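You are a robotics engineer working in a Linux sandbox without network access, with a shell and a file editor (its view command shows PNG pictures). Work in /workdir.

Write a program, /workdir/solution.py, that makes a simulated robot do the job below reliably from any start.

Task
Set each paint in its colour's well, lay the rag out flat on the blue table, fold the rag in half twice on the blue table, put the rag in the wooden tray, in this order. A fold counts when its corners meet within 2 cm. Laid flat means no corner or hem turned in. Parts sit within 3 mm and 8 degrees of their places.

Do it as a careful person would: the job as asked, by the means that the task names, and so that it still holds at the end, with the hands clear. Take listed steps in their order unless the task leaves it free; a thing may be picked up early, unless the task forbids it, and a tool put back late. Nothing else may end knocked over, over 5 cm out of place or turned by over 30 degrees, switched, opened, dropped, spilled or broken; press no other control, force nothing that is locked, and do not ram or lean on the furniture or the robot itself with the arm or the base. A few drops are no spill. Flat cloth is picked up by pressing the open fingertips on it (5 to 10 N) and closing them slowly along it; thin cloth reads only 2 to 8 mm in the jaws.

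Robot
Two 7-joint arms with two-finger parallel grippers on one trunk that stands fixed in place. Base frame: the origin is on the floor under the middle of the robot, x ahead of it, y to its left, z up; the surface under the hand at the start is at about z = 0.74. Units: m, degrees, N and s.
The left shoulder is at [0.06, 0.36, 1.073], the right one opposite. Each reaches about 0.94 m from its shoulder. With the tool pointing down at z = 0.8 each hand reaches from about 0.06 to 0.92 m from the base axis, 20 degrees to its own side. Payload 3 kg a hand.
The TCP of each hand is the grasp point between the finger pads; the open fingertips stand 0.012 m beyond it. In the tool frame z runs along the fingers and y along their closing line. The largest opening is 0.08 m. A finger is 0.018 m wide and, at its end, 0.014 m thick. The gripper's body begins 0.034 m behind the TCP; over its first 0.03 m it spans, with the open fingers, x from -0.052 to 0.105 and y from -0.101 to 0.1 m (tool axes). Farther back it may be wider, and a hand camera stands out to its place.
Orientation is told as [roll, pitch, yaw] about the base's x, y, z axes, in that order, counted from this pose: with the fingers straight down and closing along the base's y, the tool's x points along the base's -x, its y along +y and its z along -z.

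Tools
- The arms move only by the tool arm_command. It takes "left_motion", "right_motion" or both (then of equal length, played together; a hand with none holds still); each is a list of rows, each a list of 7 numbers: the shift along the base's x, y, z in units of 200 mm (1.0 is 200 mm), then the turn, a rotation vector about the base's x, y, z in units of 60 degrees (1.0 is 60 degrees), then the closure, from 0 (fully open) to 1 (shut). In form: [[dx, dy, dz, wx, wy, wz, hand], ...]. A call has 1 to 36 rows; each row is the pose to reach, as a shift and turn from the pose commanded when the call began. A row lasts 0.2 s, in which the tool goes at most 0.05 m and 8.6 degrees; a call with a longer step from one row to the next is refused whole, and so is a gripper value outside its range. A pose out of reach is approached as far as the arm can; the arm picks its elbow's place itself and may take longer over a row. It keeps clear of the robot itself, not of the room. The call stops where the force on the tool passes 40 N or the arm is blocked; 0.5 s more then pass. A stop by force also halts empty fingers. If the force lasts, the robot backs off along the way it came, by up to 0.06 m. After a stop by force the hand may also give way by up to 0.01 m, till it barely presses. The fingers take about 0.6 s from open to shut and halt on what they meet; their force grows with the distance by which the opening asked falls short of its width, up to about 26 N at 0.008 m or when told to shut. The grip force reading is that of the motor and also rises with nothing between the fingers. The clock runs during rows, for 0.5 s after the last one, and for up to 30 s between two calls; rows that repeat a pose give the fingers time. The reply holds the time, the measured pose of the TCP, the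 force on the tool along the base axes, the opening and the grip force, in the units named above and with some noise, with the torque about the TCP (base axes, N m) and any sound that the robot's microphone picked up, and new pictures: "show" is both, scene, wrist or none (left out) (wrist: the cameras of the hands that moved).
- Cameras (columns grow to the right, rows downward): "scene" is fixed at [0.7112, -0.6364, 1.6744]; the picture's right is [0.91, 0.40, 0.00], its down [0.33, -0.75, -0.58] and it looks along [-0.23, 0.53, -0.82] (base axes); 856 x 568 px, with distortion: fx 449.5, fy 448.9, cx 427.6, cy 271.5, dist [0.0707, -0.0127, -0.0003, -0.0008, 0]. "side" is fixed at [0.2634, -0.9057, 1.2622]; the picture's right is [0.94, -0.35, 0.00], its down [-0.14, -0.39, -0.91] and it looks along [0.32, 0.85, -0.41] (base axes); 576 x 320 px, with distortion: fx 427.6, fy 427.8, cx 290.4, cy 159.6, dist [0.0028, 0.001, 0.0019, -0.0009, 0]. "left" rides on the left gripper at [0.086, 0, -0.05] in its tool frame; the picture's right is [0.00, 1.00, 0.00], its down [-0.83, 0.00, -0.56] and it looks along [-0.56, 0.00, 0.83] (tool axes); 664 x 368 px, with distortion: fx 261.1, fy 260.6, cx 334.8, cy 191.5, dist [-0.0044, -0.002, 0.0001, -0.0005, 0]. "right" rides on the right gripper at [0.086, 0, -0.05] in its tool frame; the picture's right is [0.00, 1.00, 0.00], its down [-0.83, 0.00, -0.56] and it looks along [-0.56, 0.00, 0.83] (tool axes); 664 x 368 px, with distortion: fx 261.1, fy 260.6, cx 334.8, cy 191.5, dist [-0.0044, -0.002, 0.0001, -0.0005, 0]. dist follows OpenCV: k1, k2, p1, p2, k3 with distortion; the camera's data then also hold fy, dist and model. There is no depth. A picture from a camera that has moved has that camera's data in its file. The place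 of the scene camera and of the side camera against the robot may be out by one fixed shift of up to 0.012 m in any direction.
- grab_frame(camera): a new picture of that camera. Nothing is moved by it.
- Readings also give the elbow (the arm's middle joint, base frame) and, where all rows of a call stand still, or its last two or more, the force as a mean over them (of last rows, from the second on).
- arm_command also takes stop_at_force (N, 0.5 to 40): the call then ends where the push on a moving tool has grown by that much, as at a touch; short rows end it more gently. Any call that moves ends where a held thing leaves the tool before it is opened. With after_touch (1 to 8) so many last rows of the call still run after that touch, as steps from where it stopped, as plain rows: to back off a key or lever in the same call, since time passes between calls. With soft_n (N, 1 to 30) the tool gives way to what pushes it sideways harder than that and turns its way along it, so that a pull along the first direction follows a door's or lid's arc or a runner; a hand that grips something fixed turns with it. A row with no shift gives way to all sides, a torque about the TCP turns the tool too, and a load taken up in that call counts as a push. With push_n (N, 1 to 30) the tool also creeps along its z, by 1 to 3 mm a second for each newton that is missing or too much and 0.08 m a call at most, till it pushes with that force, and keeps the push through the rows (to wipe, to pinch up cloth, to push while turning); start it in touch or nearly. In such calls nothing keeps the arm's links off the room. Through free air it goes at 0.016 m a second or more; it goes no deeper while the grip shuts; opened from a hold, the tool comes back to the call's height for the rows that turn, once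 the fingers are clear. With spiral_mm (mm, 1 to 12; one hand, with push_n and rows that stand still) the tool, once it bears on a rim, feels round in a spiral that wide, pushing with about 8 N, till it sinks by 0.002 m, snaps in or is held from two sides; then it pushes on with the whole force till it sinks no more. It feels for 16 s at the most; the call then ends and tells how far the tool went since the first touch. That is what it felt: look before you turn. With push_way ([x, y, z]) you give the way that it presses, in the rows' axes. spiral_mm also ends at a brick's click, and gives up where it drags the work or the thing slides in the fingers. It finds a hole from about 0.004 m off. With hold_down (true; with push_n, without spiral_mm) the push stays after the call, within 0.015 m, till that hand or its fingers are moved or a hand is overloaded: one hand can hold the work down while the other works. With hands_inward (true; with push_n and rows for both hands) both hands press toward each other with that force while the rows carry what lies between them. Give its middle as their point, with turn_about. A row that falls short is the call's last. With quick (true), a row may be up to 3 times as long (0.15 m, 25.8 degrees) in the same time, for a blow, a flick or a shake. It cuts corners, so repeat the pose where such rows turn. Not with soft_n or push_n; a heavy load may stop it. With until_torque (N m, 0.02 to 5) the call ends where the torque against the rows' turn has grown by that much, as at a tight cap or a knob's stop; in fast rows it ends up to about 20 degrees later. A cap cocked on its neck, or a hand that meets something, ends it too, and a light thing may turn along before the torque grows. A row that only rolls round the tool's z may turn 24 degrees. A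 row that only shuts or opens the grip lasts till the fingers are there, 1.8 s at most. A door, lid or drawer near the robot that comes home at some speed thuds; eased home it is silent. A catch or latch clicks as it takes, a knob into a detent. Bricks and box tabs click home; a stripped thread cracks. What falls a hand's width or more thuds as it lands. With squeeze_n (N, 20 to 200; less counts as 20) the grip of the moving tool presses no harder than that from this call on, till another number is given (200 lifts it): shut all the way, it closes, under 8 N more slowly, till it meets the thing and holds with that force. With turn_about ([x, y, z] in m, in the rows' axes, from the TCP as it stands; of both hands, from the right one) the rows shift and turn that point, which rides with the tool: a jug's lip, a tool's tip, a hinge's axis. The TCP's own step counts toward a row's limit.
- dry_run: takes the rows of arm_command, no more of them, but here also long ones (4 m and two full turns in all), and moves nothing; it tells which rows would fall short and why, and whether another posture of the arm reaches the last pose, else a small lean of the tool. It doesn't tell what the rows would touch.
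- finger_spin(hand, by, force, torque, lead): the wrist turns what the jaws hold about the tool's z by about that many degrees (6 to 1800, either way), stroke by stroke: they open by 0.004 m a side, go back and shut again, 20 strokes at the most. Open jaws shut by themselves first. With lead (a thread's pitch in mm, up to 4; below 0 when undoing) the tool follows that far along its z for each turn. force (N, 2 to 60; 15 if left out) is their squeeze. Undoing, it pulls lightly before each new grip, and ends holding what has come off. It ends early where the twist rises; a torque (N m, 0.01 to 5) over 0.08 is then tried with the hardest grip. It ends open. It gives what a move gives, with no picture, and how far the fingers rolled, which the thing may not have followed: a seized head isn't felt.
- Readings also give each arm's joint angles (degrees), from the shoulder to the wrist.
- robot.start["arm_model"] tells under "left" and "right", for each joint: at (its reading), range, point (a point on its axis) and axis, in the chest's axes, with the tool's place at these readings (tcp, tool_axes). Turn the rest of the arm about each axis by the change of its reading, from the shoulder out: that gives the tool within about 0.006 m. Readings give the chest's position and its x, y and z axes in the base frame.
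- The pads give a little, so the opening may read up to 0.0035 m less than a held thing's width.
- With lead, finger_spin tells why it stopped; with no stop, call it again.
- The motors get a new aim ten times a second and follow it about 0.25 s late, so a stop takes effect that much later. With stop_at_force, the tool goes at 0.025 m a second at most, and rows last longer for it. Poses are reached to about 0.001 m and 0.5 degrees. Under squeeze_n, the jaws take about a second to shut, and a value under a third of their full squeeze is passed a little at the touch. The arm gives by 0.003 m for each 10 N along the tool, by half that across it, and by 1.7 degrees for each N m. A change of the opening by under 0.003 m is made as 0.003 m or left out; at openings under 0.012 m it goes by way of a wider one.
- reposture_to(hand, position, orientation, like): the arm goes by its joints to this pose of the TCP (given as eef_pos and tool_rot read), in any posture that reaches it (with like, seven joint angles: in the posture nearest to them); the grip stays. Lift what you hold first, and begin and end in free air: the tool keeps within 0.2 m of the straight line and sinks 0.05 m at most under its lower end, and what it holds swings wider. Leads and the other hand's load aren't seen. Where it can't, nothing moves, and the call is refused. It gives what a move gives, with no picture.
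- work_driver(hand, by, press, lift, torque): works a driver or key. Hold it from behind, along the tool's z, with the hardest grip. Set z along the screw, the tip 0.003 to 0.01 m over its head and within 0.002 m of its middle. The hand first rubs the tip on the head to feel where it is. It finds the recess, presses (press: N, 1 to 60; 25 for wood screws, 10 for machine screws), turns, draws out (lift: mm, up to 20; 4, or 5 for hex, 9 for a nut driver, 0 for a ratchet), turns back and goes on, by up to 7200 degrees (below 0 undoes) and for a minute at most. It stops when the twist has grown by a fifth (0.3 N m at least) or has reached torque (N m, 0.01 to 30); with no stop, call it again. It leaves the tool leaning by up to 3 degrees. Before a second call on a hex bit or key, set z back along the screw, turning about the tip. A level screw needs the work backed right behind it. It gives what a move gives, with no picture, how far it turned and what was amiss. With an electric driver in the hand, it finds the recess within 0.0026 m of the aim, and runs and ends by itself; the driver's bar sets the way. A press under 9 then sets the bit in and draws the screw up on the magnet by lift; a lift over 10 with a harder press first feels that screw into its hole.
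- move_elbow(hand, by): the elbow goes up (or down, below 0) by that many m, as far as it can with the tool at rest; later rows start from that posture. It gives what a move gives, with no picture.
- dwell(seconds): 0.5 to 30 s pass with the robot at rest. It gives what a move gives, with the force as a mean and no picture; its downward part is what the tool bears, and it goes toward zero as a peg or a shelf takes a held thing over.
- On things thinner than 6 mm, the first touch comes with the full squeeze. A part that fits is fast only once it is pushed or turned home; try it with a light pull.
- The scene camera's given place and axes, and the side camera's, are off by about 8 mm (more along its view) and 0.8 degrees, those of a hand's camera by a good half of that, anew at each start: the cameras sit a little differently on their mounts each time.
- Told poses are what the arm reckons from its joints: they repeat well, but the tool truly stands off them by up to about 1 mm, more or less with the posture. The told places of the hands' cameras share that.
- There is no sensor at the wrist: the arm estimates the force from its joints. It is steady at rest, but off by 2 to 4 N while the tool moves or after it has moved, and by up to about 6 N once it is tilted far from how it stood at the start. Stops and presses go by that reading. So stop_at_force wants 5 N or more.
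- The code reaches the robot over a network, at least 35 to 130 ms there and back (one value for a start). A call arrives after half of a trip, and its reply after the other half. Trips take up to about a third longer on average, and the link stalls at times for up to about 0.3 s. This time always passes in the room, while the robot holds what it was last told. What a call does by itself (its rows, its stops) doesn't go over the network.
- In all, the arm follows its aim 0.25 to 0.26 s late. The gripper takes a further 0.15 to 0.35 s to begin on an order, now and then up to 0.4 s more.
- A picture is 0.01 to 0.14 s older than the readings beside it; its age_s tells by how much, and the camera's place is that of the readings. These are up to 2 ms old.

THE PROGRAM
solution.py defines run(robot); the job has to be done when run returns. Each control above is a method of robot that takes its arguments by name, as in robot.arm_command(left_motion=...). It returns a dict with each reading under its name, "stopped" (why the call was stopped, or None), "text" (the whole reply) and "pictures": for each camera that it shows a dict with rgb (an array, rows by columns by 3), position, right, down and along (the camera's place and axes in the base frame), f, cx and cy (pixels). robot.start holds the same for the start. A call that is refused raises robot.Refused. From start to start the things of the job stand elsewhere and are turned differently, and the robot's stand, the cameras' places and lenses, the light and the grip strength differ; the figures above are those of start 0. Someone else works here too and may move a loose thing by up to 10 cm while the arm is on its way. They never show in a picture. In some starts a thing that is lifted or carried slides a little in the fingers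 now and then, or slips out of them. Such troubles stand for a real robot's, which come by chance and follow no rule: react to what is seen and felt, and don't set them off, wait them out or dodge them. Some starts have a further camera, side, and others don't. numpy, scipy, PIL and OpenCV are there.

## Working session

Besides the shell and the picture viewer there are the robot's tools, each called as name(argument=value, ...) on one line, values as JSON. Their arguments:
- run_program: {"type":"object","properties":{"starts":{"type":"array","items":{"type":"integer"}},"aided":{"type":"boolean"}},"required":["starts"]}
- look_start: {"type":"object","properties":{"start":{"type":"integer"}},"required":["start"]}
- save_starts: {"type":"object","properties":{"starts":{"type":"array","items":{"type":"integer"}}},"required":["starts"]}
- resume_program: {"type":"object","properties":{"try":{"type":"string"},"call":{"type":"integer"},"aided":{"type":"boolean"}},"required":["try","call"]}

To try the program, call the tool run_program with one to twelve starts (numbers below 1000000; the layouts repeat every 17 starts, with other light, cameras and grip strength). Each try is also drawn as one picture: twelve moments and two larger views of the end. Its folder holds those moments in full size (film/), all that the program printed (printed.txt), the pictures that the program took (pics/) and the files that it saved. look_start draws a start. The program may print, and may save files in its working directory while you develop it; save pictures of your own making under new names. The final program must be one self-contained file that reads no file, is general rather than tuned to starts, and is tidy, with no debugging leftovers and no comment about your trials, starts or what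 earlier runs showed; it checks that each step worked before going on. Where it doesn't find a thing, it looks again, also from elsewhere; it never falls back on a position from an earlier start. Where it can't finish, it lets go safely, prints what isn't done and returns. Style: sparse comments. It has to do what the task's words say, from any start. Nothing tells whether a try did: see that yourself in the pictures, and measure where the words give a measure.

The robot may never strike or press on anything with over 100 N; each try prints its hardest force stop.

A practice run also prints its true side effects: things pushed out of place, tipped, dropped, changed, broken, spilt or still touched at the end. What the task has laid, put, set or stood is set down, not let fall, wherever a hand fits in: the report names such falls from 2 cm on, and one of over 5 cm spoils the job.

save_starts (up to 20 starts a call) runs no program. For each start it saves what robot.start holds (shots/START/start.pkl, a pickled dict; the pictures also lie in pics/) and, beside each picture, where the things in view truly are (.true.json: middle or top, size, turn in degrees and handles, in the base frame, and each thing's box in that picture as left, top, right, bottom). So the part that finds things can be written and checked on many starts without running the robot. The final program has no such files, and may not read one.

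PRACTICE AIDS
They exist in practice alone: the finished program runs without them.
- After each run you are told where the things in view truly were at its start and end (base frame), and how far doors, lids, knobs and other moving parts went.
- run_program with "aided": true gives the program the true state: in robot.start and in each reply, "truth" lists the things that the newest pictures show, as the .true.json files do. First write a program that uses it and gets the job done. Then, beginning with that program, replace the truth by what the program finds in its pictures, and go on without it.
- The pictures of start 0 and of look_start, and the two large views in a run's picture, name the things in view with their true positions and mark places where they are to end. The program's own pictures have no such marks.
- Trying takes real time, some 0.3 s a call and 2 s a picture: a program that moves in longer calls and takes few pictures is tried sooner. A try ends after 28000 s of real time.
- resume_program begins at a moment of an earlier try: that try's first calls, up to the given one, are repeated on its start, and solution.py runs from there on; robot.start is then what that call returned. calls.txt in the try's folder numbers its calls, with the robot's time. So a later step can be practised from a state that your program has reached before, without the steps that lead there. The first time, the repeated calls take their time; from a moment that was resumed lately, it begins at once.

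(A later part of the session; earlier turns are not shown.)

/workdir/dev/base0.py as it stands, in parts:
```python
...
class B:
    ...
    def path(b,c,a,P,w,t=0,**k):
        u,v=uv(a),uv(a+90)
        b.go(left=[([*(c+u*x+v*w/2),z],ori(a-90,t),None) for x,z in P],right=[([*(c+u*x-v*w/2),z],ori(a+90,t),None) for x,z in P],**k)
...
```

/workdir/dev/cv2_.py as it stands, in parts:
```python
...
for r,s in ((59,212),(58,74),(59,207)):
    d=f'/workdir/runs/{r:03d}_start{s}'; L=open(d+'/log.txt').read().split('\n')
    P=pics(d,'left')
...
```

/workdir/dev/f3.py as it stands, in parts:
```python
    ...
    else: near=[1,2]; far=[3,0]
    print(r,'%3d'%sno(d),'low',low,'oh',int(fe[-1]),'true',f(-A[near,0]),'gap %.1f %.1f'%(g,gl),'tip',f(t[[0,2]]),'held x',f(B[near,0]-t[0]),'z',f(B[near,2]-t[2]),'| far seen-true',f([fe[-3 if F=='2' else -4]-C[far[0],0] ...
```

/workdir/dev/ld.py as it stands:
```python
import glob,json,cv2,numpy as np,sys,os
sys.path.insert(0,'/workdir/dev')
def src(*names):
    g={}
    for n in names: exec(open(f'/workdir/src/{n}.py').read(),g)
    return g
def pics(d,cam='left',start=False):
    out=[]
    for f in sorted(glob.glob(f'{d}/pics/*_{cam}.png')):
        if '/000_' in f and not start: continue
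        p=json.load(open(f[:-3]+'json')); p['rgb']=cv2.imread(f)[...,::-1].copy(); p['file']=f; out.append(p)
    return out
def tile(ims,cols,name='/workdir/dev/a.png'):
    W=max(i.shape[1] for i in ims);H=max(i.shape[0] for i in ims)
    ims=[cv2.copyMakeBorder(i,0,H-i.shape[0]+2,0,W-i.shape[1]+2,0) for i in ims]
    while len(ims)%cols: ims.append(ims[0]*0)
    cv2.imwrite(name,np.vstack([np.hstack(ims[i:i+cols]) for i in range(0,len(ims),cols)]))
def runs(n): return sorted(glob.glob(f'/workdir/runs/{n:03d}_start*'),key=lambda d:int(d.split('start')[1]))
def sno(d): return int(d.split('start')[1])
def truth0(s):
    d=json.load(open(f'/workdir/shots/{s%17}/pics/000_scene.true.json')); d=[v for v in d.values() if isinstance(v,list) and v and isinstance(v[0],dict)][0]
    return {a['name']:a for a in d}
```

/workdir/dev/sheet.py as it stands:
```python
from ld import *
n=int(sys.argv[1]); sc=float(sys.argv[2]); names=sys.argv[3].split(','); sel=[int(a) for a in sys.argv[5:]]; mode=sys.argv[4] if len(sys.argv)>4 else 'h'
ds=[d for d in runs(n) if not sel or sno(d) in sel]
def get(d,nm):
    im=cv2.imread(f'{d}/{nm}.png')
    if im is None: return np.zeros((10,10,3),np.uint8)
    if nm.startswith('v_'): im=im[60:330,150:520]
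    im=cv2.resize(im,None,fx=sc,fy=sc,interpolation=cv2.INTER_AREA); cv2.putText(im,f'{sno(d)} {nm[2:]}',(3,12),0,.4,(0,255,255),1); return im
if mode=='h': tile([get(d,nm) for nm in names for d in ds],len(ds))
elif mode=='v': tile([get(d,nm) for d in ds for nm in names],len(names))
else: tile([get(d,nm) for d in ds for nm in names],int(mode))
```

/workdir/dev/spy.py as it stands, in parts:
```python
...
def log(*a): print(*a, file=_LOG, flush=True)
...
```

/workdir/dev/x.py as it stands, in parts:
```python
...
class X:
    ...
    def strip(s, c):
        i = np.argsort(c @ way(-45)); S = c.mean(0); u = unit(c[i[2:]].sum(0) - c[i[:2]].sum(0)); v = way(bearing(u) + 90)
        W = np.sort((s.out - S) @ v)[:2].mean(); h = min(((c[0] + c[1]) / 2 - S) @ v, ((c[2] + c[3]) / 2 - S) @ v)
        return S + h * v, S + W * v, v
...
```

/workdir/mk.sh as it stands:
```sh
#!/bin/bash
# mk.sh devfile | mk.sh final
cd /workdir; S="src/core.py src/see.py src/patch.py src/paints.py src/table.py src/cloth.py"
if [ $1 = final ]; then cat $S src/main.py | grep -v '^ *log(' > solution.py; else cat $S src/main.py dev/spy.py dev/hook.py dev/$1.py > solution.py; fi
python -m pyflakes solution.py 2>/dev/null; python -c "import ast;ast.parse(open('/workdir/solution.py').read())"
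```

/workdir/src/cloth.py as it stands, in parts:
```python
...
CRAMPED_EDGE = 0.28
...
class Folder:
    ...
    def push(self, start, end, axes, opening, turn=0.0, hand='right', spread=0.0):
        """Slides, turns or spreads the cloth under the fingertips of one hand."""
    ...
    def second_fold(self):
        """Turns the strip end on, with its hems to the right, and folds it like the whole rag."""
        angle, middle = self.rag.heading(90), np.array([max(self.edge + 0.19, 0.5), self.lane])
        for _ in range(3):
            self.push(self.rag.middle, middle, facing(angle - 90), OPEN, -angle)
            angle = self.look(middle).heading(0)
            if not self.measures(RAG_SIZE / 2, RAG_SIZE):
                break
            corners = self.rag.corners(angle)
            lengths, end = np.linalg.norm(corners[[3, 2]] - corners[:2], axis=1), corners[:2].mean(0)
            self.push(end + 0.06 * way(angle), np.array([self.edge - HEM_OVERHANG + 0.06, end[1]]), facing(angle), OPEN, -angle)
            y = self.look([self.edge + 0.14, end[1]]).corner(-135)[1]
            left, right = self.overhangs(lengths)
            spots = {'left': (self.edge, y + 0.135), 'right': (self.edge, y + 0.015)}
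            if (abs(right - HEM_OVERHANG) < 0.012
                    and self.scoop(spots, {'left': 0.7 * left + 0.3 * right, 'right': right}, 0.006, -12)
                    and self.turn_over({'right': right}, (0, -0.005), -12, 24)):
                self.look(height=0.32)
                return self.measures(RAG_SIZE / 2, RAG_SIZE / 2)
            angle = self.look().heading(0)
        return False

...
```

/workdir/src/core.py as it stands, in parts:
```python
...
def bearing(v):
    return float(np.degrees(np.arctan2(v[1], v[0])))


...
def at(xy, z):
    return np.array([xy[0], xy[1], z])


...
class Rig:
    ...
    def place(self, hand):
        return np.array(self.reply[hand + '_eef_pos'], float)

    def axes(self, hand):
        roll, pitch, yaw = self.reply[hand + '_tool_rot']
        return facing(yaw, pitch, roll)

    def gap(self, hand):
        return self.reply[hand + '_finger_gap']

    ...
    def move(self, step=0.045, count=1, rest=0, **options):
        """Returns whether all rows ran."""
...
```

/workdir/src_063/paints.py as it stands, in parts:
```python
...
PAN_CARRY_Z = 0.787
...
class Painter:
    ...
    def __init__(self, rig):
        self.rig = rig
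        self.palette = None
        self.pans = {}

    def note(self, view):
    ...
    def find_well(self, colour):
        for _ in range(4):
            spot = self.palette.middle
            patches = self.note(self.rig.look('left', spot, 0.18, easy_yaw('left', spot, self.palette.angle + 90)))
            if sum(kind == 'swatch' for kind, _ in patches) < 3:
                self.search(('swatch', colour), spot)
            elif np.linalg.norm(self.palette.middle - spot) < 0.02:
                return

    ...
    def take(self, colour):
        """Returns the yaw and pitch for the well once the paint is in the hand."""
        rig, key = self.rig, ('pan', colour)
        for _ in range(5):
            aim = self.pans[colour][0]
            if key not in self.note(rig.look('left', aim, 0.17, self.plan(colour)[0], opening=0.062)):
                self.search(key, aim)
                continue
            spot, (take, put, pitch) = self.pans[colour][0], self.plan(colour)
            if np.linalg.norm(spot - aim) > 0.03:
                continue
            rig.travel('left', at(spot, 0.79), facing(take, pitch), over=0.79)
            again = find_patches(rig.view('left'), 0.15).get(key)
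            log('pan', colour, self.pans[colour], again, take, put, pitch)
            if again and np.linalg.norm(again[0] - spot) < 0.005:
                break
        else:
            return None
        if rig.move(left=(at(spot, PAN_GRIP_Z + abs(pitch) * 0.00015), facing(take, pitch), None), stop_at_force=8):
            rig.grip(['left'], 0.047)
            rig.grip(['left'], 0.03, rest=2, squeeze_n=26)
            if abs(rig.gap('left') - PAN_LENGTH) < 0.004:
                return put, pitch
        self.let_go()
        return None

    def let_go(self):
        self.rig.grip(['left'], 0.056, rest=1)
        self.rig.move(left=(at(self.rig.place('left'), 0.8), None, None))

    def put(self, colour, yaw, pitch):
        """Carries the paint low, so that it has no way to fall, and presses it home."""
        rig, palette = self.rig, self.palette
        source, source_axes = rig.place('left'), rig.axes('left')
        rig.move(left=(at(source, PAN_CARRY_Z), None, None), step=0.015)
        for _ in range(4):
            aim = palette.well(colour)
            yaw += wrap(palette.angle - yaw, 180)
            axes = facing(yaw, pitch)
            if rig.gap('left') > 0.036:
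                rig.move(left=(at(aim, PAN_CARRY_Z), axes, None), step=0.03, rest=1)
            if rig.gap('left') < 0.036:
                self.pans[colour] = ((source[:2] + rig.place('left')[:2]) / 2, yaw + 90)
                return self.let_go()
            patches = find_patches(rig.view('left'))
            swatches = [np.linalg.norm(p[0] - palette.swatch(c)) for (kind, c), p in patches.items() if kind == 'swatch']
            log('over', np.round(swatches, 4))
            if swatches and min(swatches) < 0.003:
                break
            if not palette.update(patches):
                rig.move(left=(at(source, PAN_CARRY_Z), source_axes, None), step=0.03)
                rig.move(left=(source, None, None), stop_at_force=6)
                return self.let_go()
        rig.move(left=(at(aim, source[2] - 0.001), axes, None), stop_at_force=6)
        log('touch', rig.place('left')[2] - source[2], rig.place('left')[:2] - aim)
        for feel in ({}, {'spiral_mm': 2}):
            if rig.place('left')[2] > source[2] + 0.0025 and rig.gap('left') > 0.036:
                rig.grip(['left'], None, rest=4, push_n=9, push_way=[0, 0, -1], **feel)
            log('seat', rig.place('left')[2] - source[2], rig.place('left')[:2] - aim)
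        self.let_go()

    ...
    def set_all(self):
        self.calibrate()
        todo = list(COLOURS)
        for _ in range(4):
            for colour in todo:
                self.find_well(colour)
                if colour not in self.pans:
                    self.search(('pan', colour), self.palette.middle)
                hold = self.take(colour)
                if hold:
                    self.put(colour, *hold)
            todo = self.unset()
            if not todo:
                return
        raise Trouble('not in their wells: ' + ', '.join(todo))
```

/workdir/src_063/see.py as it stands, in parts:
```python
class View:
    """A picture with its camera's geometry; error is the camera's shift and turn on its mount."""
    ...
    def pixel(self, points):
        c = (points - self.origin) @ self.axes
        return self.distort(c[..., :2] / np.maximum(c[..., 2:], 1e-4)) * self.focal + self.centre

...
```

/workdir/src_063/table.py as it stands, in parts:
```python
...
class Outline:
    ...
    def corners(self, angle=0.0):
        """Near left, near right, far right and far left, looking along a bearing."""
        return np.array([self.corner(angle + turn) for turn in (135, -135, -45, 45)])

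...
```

```bash
cd /workdir/dev && python - <<'EOF'
from ld import *
import json
g=src('core','see','patch'); View=g['View']
d='/workdir/runs/064_start234'
P=pics(d); ims=[]
print([os.path.basename(p['file'])[:3] for p in P])
for p in P:
    n=int(os.path.basename(p['file'])[:3])
    if n<88 or n>145: continue
    v=View(p); c=v.pixel(np.array([0.595,0.24,0.755])).astype(int)
    im=cv2.copyMakeBorder(p['rgb'],200,200,200,200,0)
    if not(0<c[0]<664 and 0<c[1]<420): continue
    im=cv2.resize(im[c[1]+120:c[1]+280,c[0]+100:c[0]+300,::-1],None,fx=1.6,fy=1.6); cv2.putText(im,str(n),(3,14),0,0.5,(0,0,255)); ims.append(im)
tile(ims[:16],4)
EOF
for f in $(grep -l spiral ../runs/06[1-4]*/log.txt ../runs/059*/log.txt); do grep -A3 'spiral_mm' $f | grep -E 'spiral|TEXT|^seat' | sed 's/#[0-9]* t=//; s/push_n.*//; s/.*first touch://' | paste -sd' ' | cut -c1-260; done
```

```text
['003', '006', '008', '011', '013', '016', '018', '021', '028', '034', '037', '039', '050', '053', '055', '062', '069', '071', '074', '081', '091', '093', '095', '102', '110', '112', '114', '116', '118', '121', '123', '130', '138', '140', '142', '145', '147', '149', '151', '154', '156', '162', '168', '170', '172', '174', '177', '179', '181', '183', '185', '192', '197', '199', '202', '204', '206', '208']
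149.8 (31s) 5   [-0.0001, -0.0007, -0.0005] seat 0.0040000000000000036 [ 0.0003 -0.0004]
75.1 (26s) 5   [-0.0001, 0.0005, -0.001] seat 0.0031999999999999806 [0.0006 0.0003] 115.5 (25s) 5   [0.0, -0.0001, -0.0039] seat 0.0006999999999999229 [-0.     -0.0002] 155.3 (30s) 5   [-0.0012, -0.0008, -0.0041] seat 0.00040000000000006697 [-0.0009 -0.001 ]
114.2 (23s) 5   [-0.0003, -0.0002, 0.0] seat 0.0029000000000000137 [ 0.0011 -0.    ] 154.1 (30s) 5   [-0.0006, 0.0, -0.0003] seat 0.0043999999999999595 [-0.0001  0.0004]
77.1 (27s) 5   [-0.0004, -0.0008, -0.0001] seat 0.0030000000000000027 [-0.0002 -0.0009]
73.4 (29s) 5   [-0.0006, 0.0, -0.0002] seat 0.0041999999999999815 [-0.0003 -0.    ]
125.3 (30s) 5   [-0.0024, -0.0007, -0.005] seat 0.0004999999999999449 [-0.0013  0.0002]
126.0 (26s) 5   [-0.0004, -0.0001, -0.0003] seat 0.0037000000000000366 [-0.0004 -0.0003]
71.2 (22s) 5   [-0.0003, 0.0014, -0.0001] seat 0.0030999999999999917 [0.0006 0.0017]
104.5 (28s) 5   [-0.0014, 0.0, -0.0042] seat 0.0008000000000000229 [-0.0013  0.001 ] 146.8 (28s) 5   [-0.0008, 0.0006, 0.0] seat 0.0036000000000000476 [0.0001 0.0009]
77.4 (22s) 5   [-0.0012, 0.0001, -0.004] seat 0.0005999999999999339 [-0.0006 -0.0005] 117.7 (29s) 5   [-0.0005, -0.001, -0.0037] seat 0.0004999999999999449 [-0.0005 -0.001 ]
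115.3 (24s) 5   [-0.0003, -0.0005, -0.0039] seat 0.00040000000000006697 [ 0.0005 -0.0009]
79.9 (28s) 5   [-0.0007, 0.0003, -0.0006] seat 0.0043999999999999595 [-0.0002  0.0006]
101.0 (31s) 5   [0.0, -0.0006, -0.0003] seat 0.0037999999999999146 [ 0.0008 -0.001 ] 142.2 (28s) 5   [-0.0008, -0.0007, -0.0005] seat 0.0039000000000000146 [-0.0002 -0.0005]
148.7 (31s) 5   [-0.001, -0.0004, -0.0043] seat 0.000500000000000056 [-0.0002 -0.0007]
115.2 (46s) 5   [-0.0003, 0.0002, -0.0006] seat 0.0030999999999999917 [0.0004 0.0001] 187.7 (38s) 5   [0.001, 0.0047, -0.0034] seat 0.00039999999999995595 [0.0017 0.0043]
54.1 (32s) 5   [-0.0004, -0.0003, -0.0041] seat 0.00040000000000006697 [ 0.0003 -0.0005]
53.3 (28s) 5   [-0.0004, 0.0, -0.0003] seat 0.0040000000000000036 [-0.0002 -0.    ] 116.0 (28s) 5   [-0.0011, -0.0001, -0.0003] seat 0.0048000000000000265 [-0.0007 -0.0005] 155.2 (25s) 5   [-0.0002, -0.0004, -0.0007] seat 0.0048000000000000265 [ 0.0003 -0.0003
76.3 (21s) 5   [-0.0017, -0.0016, -0.0043] seat 0.0010000000000000009 [-0.0013 -0.0016] 115.9 (26s) 5   [-0.0016, -0.0013, -0.0043] seat 0.0013000000000000789 [-0.0012 -0.0011]
53.6 (22s) 5   [-0.0005, 0.0009, -0.0002] seat 0.0043999999999999595 [0.0009 0.0006] 184.8 (24s) 5   [-0.0015, -0.0011, -0.004] seat -9.999999999998899e-05 [-0.0018 -0.0009]
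93.4 (21s) 5   [-0.0003, -0.0007, -0.0012] seat 0.0044999999999999485 [ 0.0003 -0.001 ]
```

View /workdir/dev/a.png

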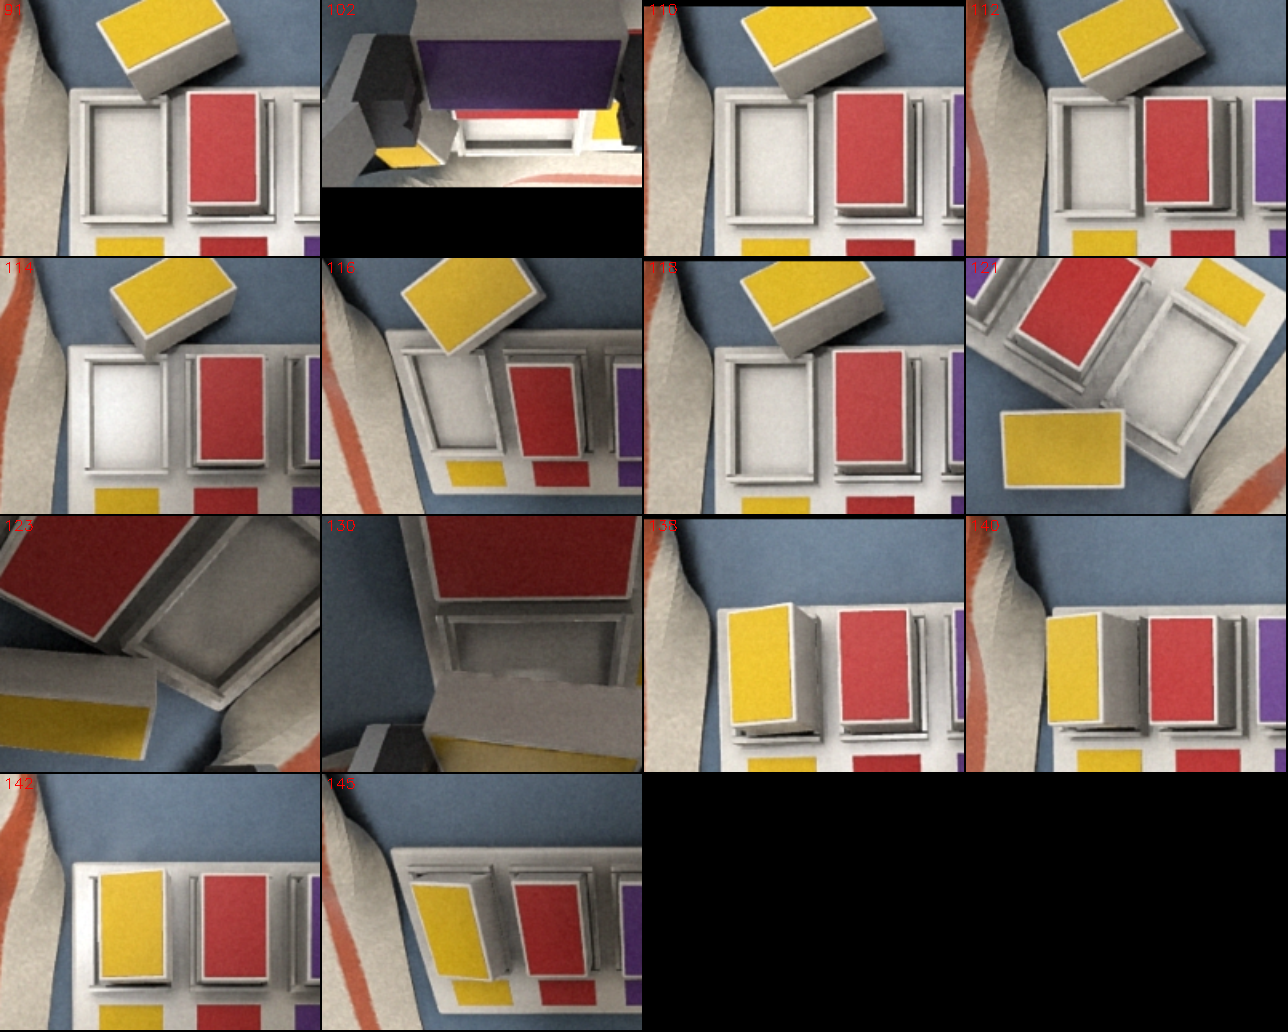

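```bash
cd /workdir && python - <<'EOF'
p='src/paints.py'; s=open(p).read()
def rep(a,b):
    global s
    assert s.count(a)==1,(s.count(a),a)
    s=s.replace(a,b)
rep("        self.pans = {}\n","        self.pans, self.sources = {}, {}\n")
rep('''        for _ in range(5):
            aim = self.pans[colour][0]''','''        for leeway in np.linspace(0.005, 0.013, 5):
            aim = self.pans[colour][0]''')
rep("np.linalg.norm(again[0] - spot) < 0.005","np.linalg.norm(again[0] - spot) < leeway")
rep('''    def put(self, colour, yaw, pitch):''','''    def set_back(self, colour):
        """Stands the held paint level on the place that it was first taken from."""
        rig, (point, axes, seen) = self.rig, self.sources[colour]
        rig.move(left=[(at(rig.place('left'), PAN_CARRY_Z), None, None), (at(point, PAN_CARRY_Z), axes, None)], step=0.025)
        if rig.gap('left') > 0.036:
            rig.move(left=(point - [0, 0, 0.005], None, None), stop_at_force=6)
            self.pans[colour] = seen
        self.let_go()

    def put(self, colour, yaw, pitch):''')
rep('''        source, source_axes = rig.place('left'), rig.axes('left')
''','''        source = rig.place('left')
        self.sources.setdefault(colour, (source, rig.axes('left'), self.pans[colour]))
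''')
rep('''                rig.move(left=(at(source, PAN_CARRY_Z), source_axes, None), step=0.03)
                rig.move(left=(source, None, None), stop_at_force=6)
                return self.let_go()
''','''                return self.set_back(colour)
''')
rep('''        for _ in range(4):
            for colour in todo:''','''        for _ in range(5):
            for colour in todo:''')
rep('''                hold = self.take(colour)
''','''                hold = self.take(colour)
                # A paint that was dropped or missed its well may lean, and would go on leaning in the jaws.
                if hold and colour in self.sources:
                    self.set_back(colour)
                    self.find_well(colour)
                    hold = self.take(colour)
''')
open(p,'w').write(s)
EOF
cd dev; sed -i "s/'| land-tip'/'shift',f(B[far,0]-A[far,0]),f(C[far,0]-A[far,0]),'| land-tip'/" f3.py; python f3.py 2 59 61 63 64 | sort -k4,4n | cut -c1-170 | head -20;  python sheet.py 64 0.8 v_scoop3_l,v_scoop4_l,v_scoop3_r,v_scoop4_r 4 40 74 278 295
```

```text
63  91 low 17 oh 18 true  16, 15 gap 2.6 2.7 tip  10, 20 held x  -8, -6 z  14,  9 | far seen-true   2 shift   0,  0   0,  3 | land-tip  31, 23 d  16,  8 dy   0,  2
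64  40 low 17 oh 15 true  17, 17 gap 2.6 3.6 tip  10, 20 held x -10, -7 z  20, 13 | far seen-true   2 shift  -2, -2  -4, -4 | land-tip  45, 37 d  26, 18 dy   5,  3
64  74 low 17 oh 18 true  20, 18 gap 2.6 2.6 tip  10, 20 held x  -8, -7 z  16, 12 | far seen-true   1 shift   1,  1   4,  7 | land-tip  34, 26 d  12,  4 dy  -1, -4
59 210 low 18 oh 16 true  17, 18 gap 2.4 2.8 tip  10, 20 held x  -8, -7 z  14, 10 | far seen-true  -3 shift   0,  0   0,  1 | land-tip  27, 20 d   2, -5 dy   1, -2
59 227 low 18 oh 17 true  14, 18 gap 2.2 2.6 tip   9, 20 held x  -5, -5 z  11, 10 | far seen-true  -1 shift   0,  0   3,  5 | land-tip  21, 19 d  -3, -5 dy   2, -2
59 244 low 18 oh 18 true  18, 18 gap 2.3 2.0 tip  10, 20 held x  -8, -4 z  13,  6 | far seen-true   1 shift   0,  0   6,  8 | land-tip  27, 19 d   4, -4 dy  14,  5
59 261 low 18 oh 18 true  16, 18 gap 1.6 2.7 tip  10, 20 held x  -7,  0 z  12, -4 | far seen-true   0 shift   0,  0   0,  1 | land-tip  21, 12 d  -2,-11 dy   3,  0
61   6 low 18 oh 17 true  17, 18 gap 2.6 2.9 tip   9, 20 held x  -8, -6 z  15, 11 | far seen-true  -2 shift   0,  0   1,  2 | land-tip  30, 22 d   5, -3 dy   1,  1
61  23 low 18 oh 16 true  18, 18 gap 2.1 2.6 tip  10, 20 held x  -6, -2 z  12,  3 | far seen-true   2 shift   0,  0   1,  4 | land-tip  26, 15 d   6, -5 dy  13,  1
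61  57 low 18 oh 16 true  18, 17 gap 2.5 2.5 tip  10, 20 held x  -8, -5 z  14,  7 | far seen-true  -1 shift   0,  0   2,  5 | land-tip  27, 18 d   4, -5 dy   6,  2
63  40 low 18 oh 15 true  17, 19 gap 2.6 4.7 tip  10, 20 held x -11, -9 z  19, 14 | far seen-true   1 shift  -6, -5 -10, -9 | land-tip  56, 50 d  42, 36 dy   9, 11
63  74 low 18 oh 17 true  19, 17 gap 2.6 3.7 tip   9, 21 held x  -8, -7 z  16, 12 | far seen-true   0 shift  -3, -3  -5, -4 | land-tip  37, 32 d  20, 15 dy   2,  0
64 278 low 18 oh 16 true  17, 17 gap 2.5 1.9 tip   9, 20 held x  -7, -3 z  12,  4 | far seen-true  -3 shift   1,  0   2,  4 | land-tip  27, 17 d   0,-10 dy  13,  3
64 295 low 18 oh 15 true  18, 16 gap 2.8 3.5 tip  10, 20 held x -10, -7 z  19, 12 | far seen-true  -1 shift  -4, -4  -8, -7 | land-tip  40, 32 d  19, 11 dy   0, -1
64 239 low 30 oh 18 true  19, 18 gap 2.7 2.8 tip   9, 17 held x -14,-13 z  15, 14 | far seen-true  -3 shift   0,  0  -3, -3 | land-tip  34, 30 d   4,  0 dy   3,  1
59 205 low 34 oh 17 true  18, 17 gap 2.7 2.7 tip   8, 17 held x -14,-12 z  14, 11 | far seen-true   1 shift   0,  0  -4, -3 | land-tip  33, 29 d   8,  4 dy   2,  2
63 222 low 34 oh 17 true  19, 18 gap 2.7 2.7 tip   9, 17 held x -16,-13 z  15, 11 | far seen-true  -2 shift   0,  0  -2, -2 | land-tip  34, 29 d   8,  3 dy   5,  3
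59 204 low 42 oh 21 true  19, 20 gap 2.6 2.6 tip   9, 16 held x -16,-15 z  16, 14 | far seen-true  -1 shift   1,  0  -1,  0 | land-tip  31, 29 d   0, -2 dy  -1,  0
59 206 low 42 oh 19 true  19, 19 gap 2.8 2.8 tip   8, 16 held x -14,-13 z  14, 12 | far seen-true   3 shift   0,  0 -86,-85 | land-tip  30, 27 d   3,  0 dy  -1, -3
59 207 low 42 oh 18 true  19, 21 gap 2.6 2.6 tip   8, 17 held x -14,-14 z  13, 12 | far seen-true   0 shift   0,  0 -50,-49 | land-tip  30, 28 d   3,  1 dy   2,  0
```

View /workdir/dev/a.png

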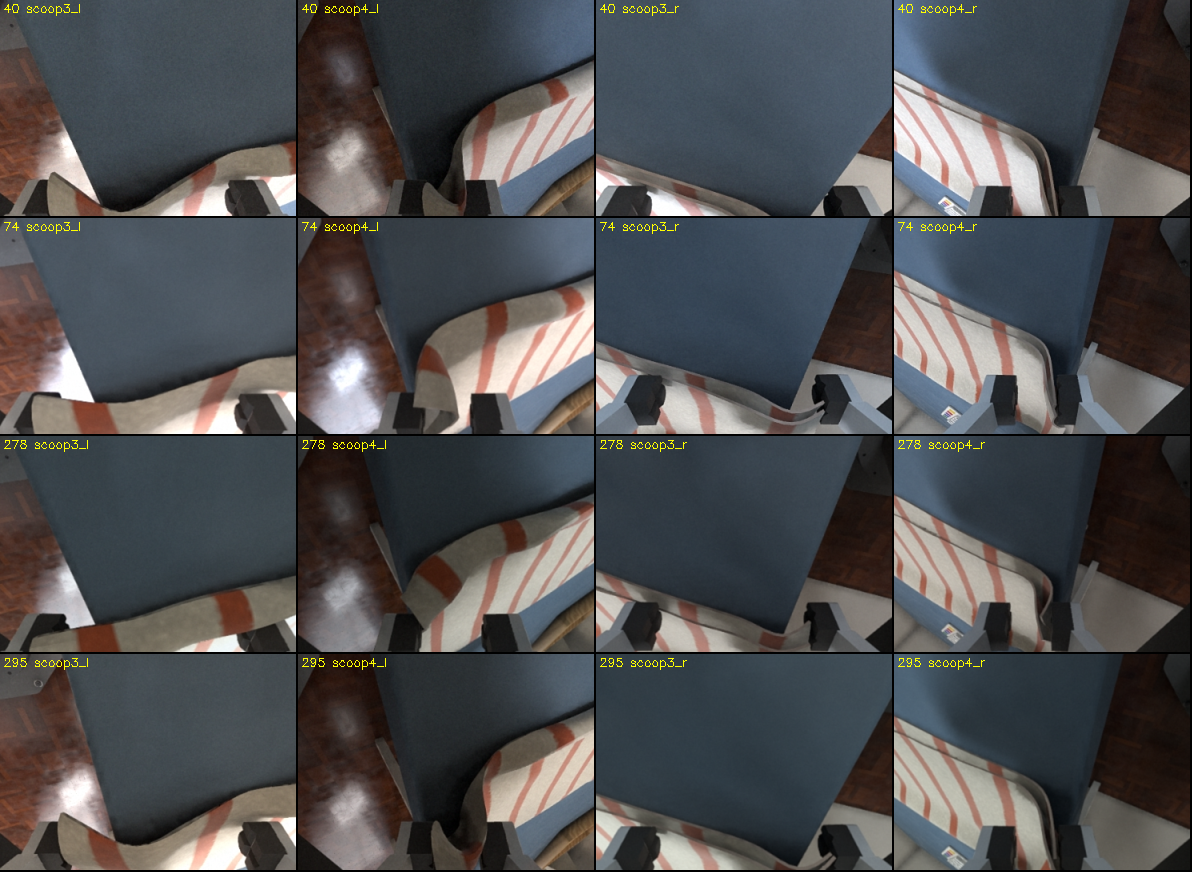

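```bash
cd /workdir/dev && python - <<'EOF'
from ld import *
ims=[]
for r,s in ((64,40),(64,295),(63,40),(63,74),(64,74),(64,278),(63,91),(61,6),(61,57),(61,23),(59,210),(59,227)):
    d=f'/workdir/runs/{r:03d}_start{s}'; im=cv2.imread(d+'/t_second_fold2.png')[320:410,110:320]
    L=[l.strip() for l in open(d+'/log.txt') if l.startswith('N low')][1]
    im=cv2.resize(im,None,fx=2,fy=2); cv2.putText(im,f'{r} {s} {L}',(3,14),0,0.5,(0,255,255)); ims.append(im)
tile(ims,3)
EOF
grep -B1 -A6 -m2 'N low' ../runs/064_start295/log.txt | tail -8 | cut -c1-150; grep -A8 -m1 'from second_fold' ../runs/064_start295/log.txt | head -3 | cut -c1-150; awk '/>> second_fold/{f=1} f' ../runs/064_start295/log.txt | head -40 | cut -c1-150
```

```text
    r [0.5851, -0.1299, 0.9121] [-45.8, -8.4, 98.5] F=[-0.8, 0.5, 0.8] gap=0.0661 gf=0.0 q=[12, 16, 8, 125, -149, 8, 72]
N low 18 [25 15]
#154 t=297.4 (3s) 9 
    l [0.2418, 0.0456, 0.8033] [18.4, -11.6, -93.5] F=[2.3, 0.3, -0.1] gap=0.078 gf=0.0 q=[29, 12, 22, 154, -120, 12, 77]
    r [0.2511, -0.0793, 0.8031] [-18.4, -11.6, 93.9] F=[-0.7, 1.4, 0.3] gap=0.077 gf=0.1 q=[24, 10, 23, 156, -131, 10, 83]
#155 t=299.3 (5s) 7 
    l [0.2614, 0.0456, 0.7452] [18.4, -11.6, -93.6] F=[-1.1, 0.4, 0.0] gap=0.078 gf=0.0 q=[26, 26, 23, 147, -133, 19, 85]
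    r [0.2703, -0.0799, 0.745] [-18.2, -11.2, 93.6] F=[-2.0, 0.0, 0.2] gap=0.077 gf=0.1 q=[24, 24, 21, 150, -141, 17, 90]
>> look from second_fold
#138 t=254.3 (6s) 21 
    r [0.4498, -0.42, 0.9999] [0.0, 0.0, 59.9] F=[-1.1, -0.2, -0.6] gap=0.0801 gf=0.1 q=[44, -34, -53, 151, -32, 56, -44]
>> second_fold from fold_and_stow
#132 t=237.5 (4s) 11 
    l [0.4503, 0.4204, 0.9996] [-0.3, 0.2, -59.9] F=[0.9, 0.1, -0.5] gap=0.0798 gf=0.1 q=[36, -28, -44, 151, -25, 53, -50]
#133 t=239.5 (2s) reposture_to hand=left position=[0.45, 0.42, 1.0] orientation=[0.0, 0.0, -59.99999999999999] like=[-5, -15, 0, 145, 0, 50, -60]
    l [0.4501, 0.4199, 1.0] [0.3, -0.1, -59.9] F=[1.0, 0.6, 0.1] gap=0.0798 gf=0.0 q=[-5, -21, -4, 152, -2, 48, -67]
#134 t=242.9 (4s) 14 
    r [0.4657, 0.0, 0.7852] [-0.1, 0.0, -0.3] F=[-2.5, 0.2, -0.7] gap=0.0801 gf=0.1 q=[41, 29, 0, 128, -1, 24, 42]
#135 t=245.1 (5s) 1 stop_at_force=6
    r [0.4666, 0.0013, 0.7544] [0.0, 0.0, 0.2] F=[0.2, -0.4, 2.7] gap=0.0801 gf=0.1 q=[41, 33, 0, 126, -1, 21, 42]
    STOP stopped in row 1 (right hand): the force on the tool changed by as much as was asked; the commanded pose now lies on the row's line, as far a
#136 t=248.1 (15s) 12 push_n=4 push_way=[0, 0, -1]
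    r [0.5004, 0.0004, 0.7542] [0.0, 0.0, -90.0] F=[-1.4, -1.8, 4.8] gap=0.0801 gf=0.2 q=[58, 38, -16, 120, 23, 26, 113]
#137 t=249.5 (4s) 4 
    r [0.5004, -0.0001, 0.8128] [-0.1, 0.0, -90.0] F=[-0.9, 0.5, -1.0] gap=0.0801 gf=0.0 q=[67, 31, -26, 122, 26, 32, 112]
>> look from second_fold
#138 t=254.3 (6s) 21 
    r [0.4498, -0.42, 0.9999] [0.0, 0.0, 59.9] F=[-1.1, -0.2, -0.6] gap=0.0801 gf=0.1 q=[44, -34, -53, 151, -32, 56, -44]
#139 t=256.5 (3s) reposture_to hand=right position=[0.45, -0.42, 1.0] orientation=[0.0, 0.0, 59.99999999999999] like=[-5, -15, 0, 145, 0, 50, -60]
    r [0.4501, -0.4204, 1.0002] [0.0, -0.2, 59.9] F=[-0.8, 0.1, 0.8] gap=0.0801 gf=0.1 q=[-5, -21, -4, 152, -2, 49, -67]
#140 t=259.6 (5s) 12 
    l [0.5857, 0.0038, 1.1109] [-0.7, 33.4, -0.3] F=[1.0, -0.8, -1.6] gap=0.0798 gf=0.1 q=[17, 41, 20, 54, 7, 114, 37]
#141 pic left
SEE second_fold1 u [ 86 103 420 408] v [ 69 -89 -70  87] size [330 165] angle 3.1 area 0.491
UV second_fold1 u [418 105 106 417] v [-67 -90 -89 -69] z [14  2  1  1] max 314 top 17 open 0.52
#142 t=263.0 (4s) 12 
    l [0.4502, 0.4204, 0.9998] [0.2, -0.2, -60.1] F=[0.9, 0.9, -1.4] gap=0.0798 gf=0.1 q=[-4, -21, -5, 152, -2, 48, -67]
#143 t=266.2 (4s) 13 
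    r [0.3997, -0.0075, 0.7852] [-0.1, 0.2, 3.3] F=[-1.2, 2.4, -0.3] gap=0.0801 gf=0.1 q=[24, 25, 19, 137, -23, 21, 59]
#144 t=268.4 (5s) 1 stop_at_force=6
    r [0.4009, -0.007, 0.7548] [-0.1, 0.1, 2.8] F=[-1.9, 0.0, 0.5] gap=0.0801 gf=0.0 q=[27, 30, 15, 135, -26, 18, 62]
    STOP stopped in row 1 (right hand): the force on the tool changed by as much as was asked; the commanded pose now lies on the row's line, as far a
#145 t=271.2 (13s) 11 push_n=4 push_way=[0, 0, -1]
    r [0.2822, -0.0104, 0.7547] [-0.1, -0.1, 0.1] F=[1.6, -0.1, 5.3] gap=0.0801 gf=0.0 q=[42, 24, 10, 149, -28, 9, 79]
#146 t=272.4 (4s) 3 
    r [0.2824, -0.0111, 0.8128] [0.3, -0.2, 0.1] F=[-1.4, 0.1, -1.8] gap=0.0801 gf=0.0 q=[32, 12, 22, 153, -17, 16, 70]
>> look from second_fold
#147 t=275.6 (4s) 13 
    r [0.4498, -0.4198, 1.0002] [-0.1, 0.0, 59.9] F=[-0.1, -1.9, -1.2] gap=0.0801 gf=0.0 q=[7, -22, -16, 152, -8, 49, -63]
#148 t=278.4 (3s) 11 
    l [0.4758, -0.0107, 1.1107] [0.1, 34.0, 0.0] F=[0.3, -0.9, -0.8] gap=0.0798 gf=0.0 q=[13, 20, 26, 87, 12, 101, 39]
```

View /workdir/dev/a.png

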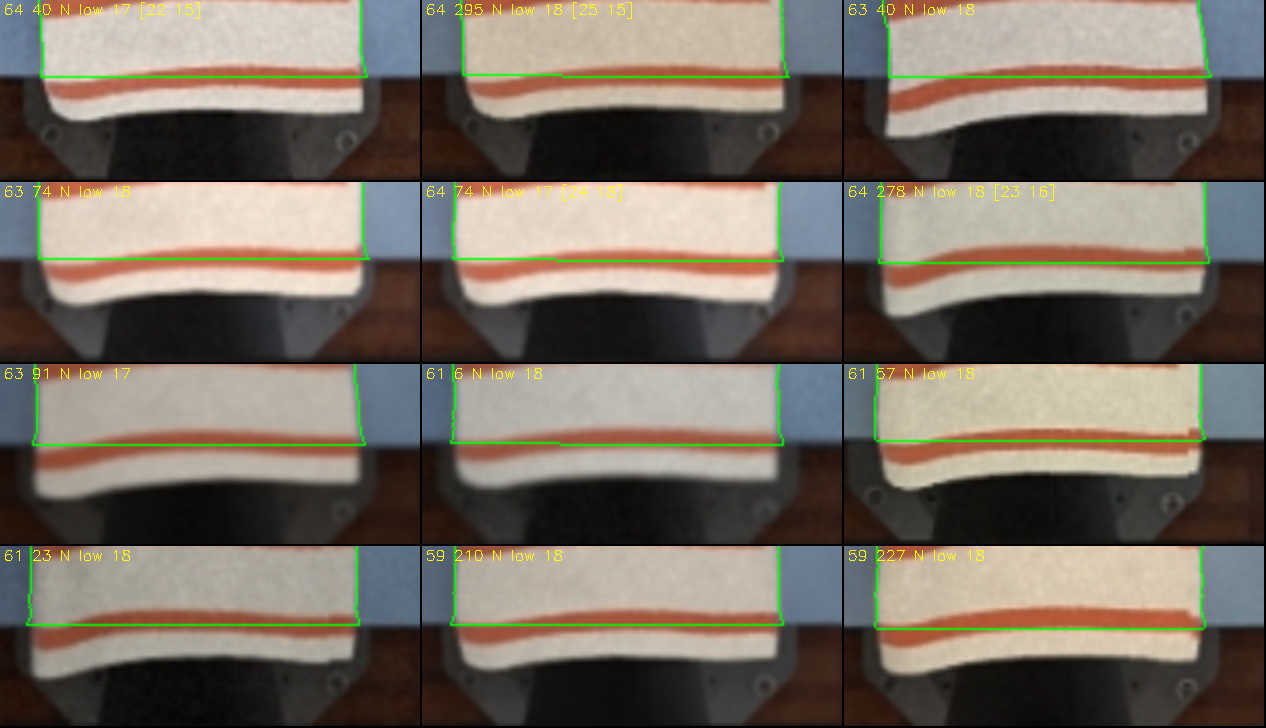

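```bash
cd /workdir && python - <<'EOF'
p='src/cloth.py'; s=open(p).read()
def rep(a,b):
    global s
    assert s.count(a)==1,(s.count(a),a)
    s=s.replace(a,b)
rep('''corners[:2].mean(0)
            self.push(end''','''corners[:2].mean(0)
            if self.edge < CRAMPED_EDGE:
                # A shallow scoop would crumple a corner that hangs out farther than the other.
                angle = bearing(corners[0] - corners[1]) - 90
            self.push(end''')
open(p,'w').write(s)
EOF
./mk.sh r5; python dev/fake.py 2>&1 | tail -2
```

```text
Done
234 calls
```

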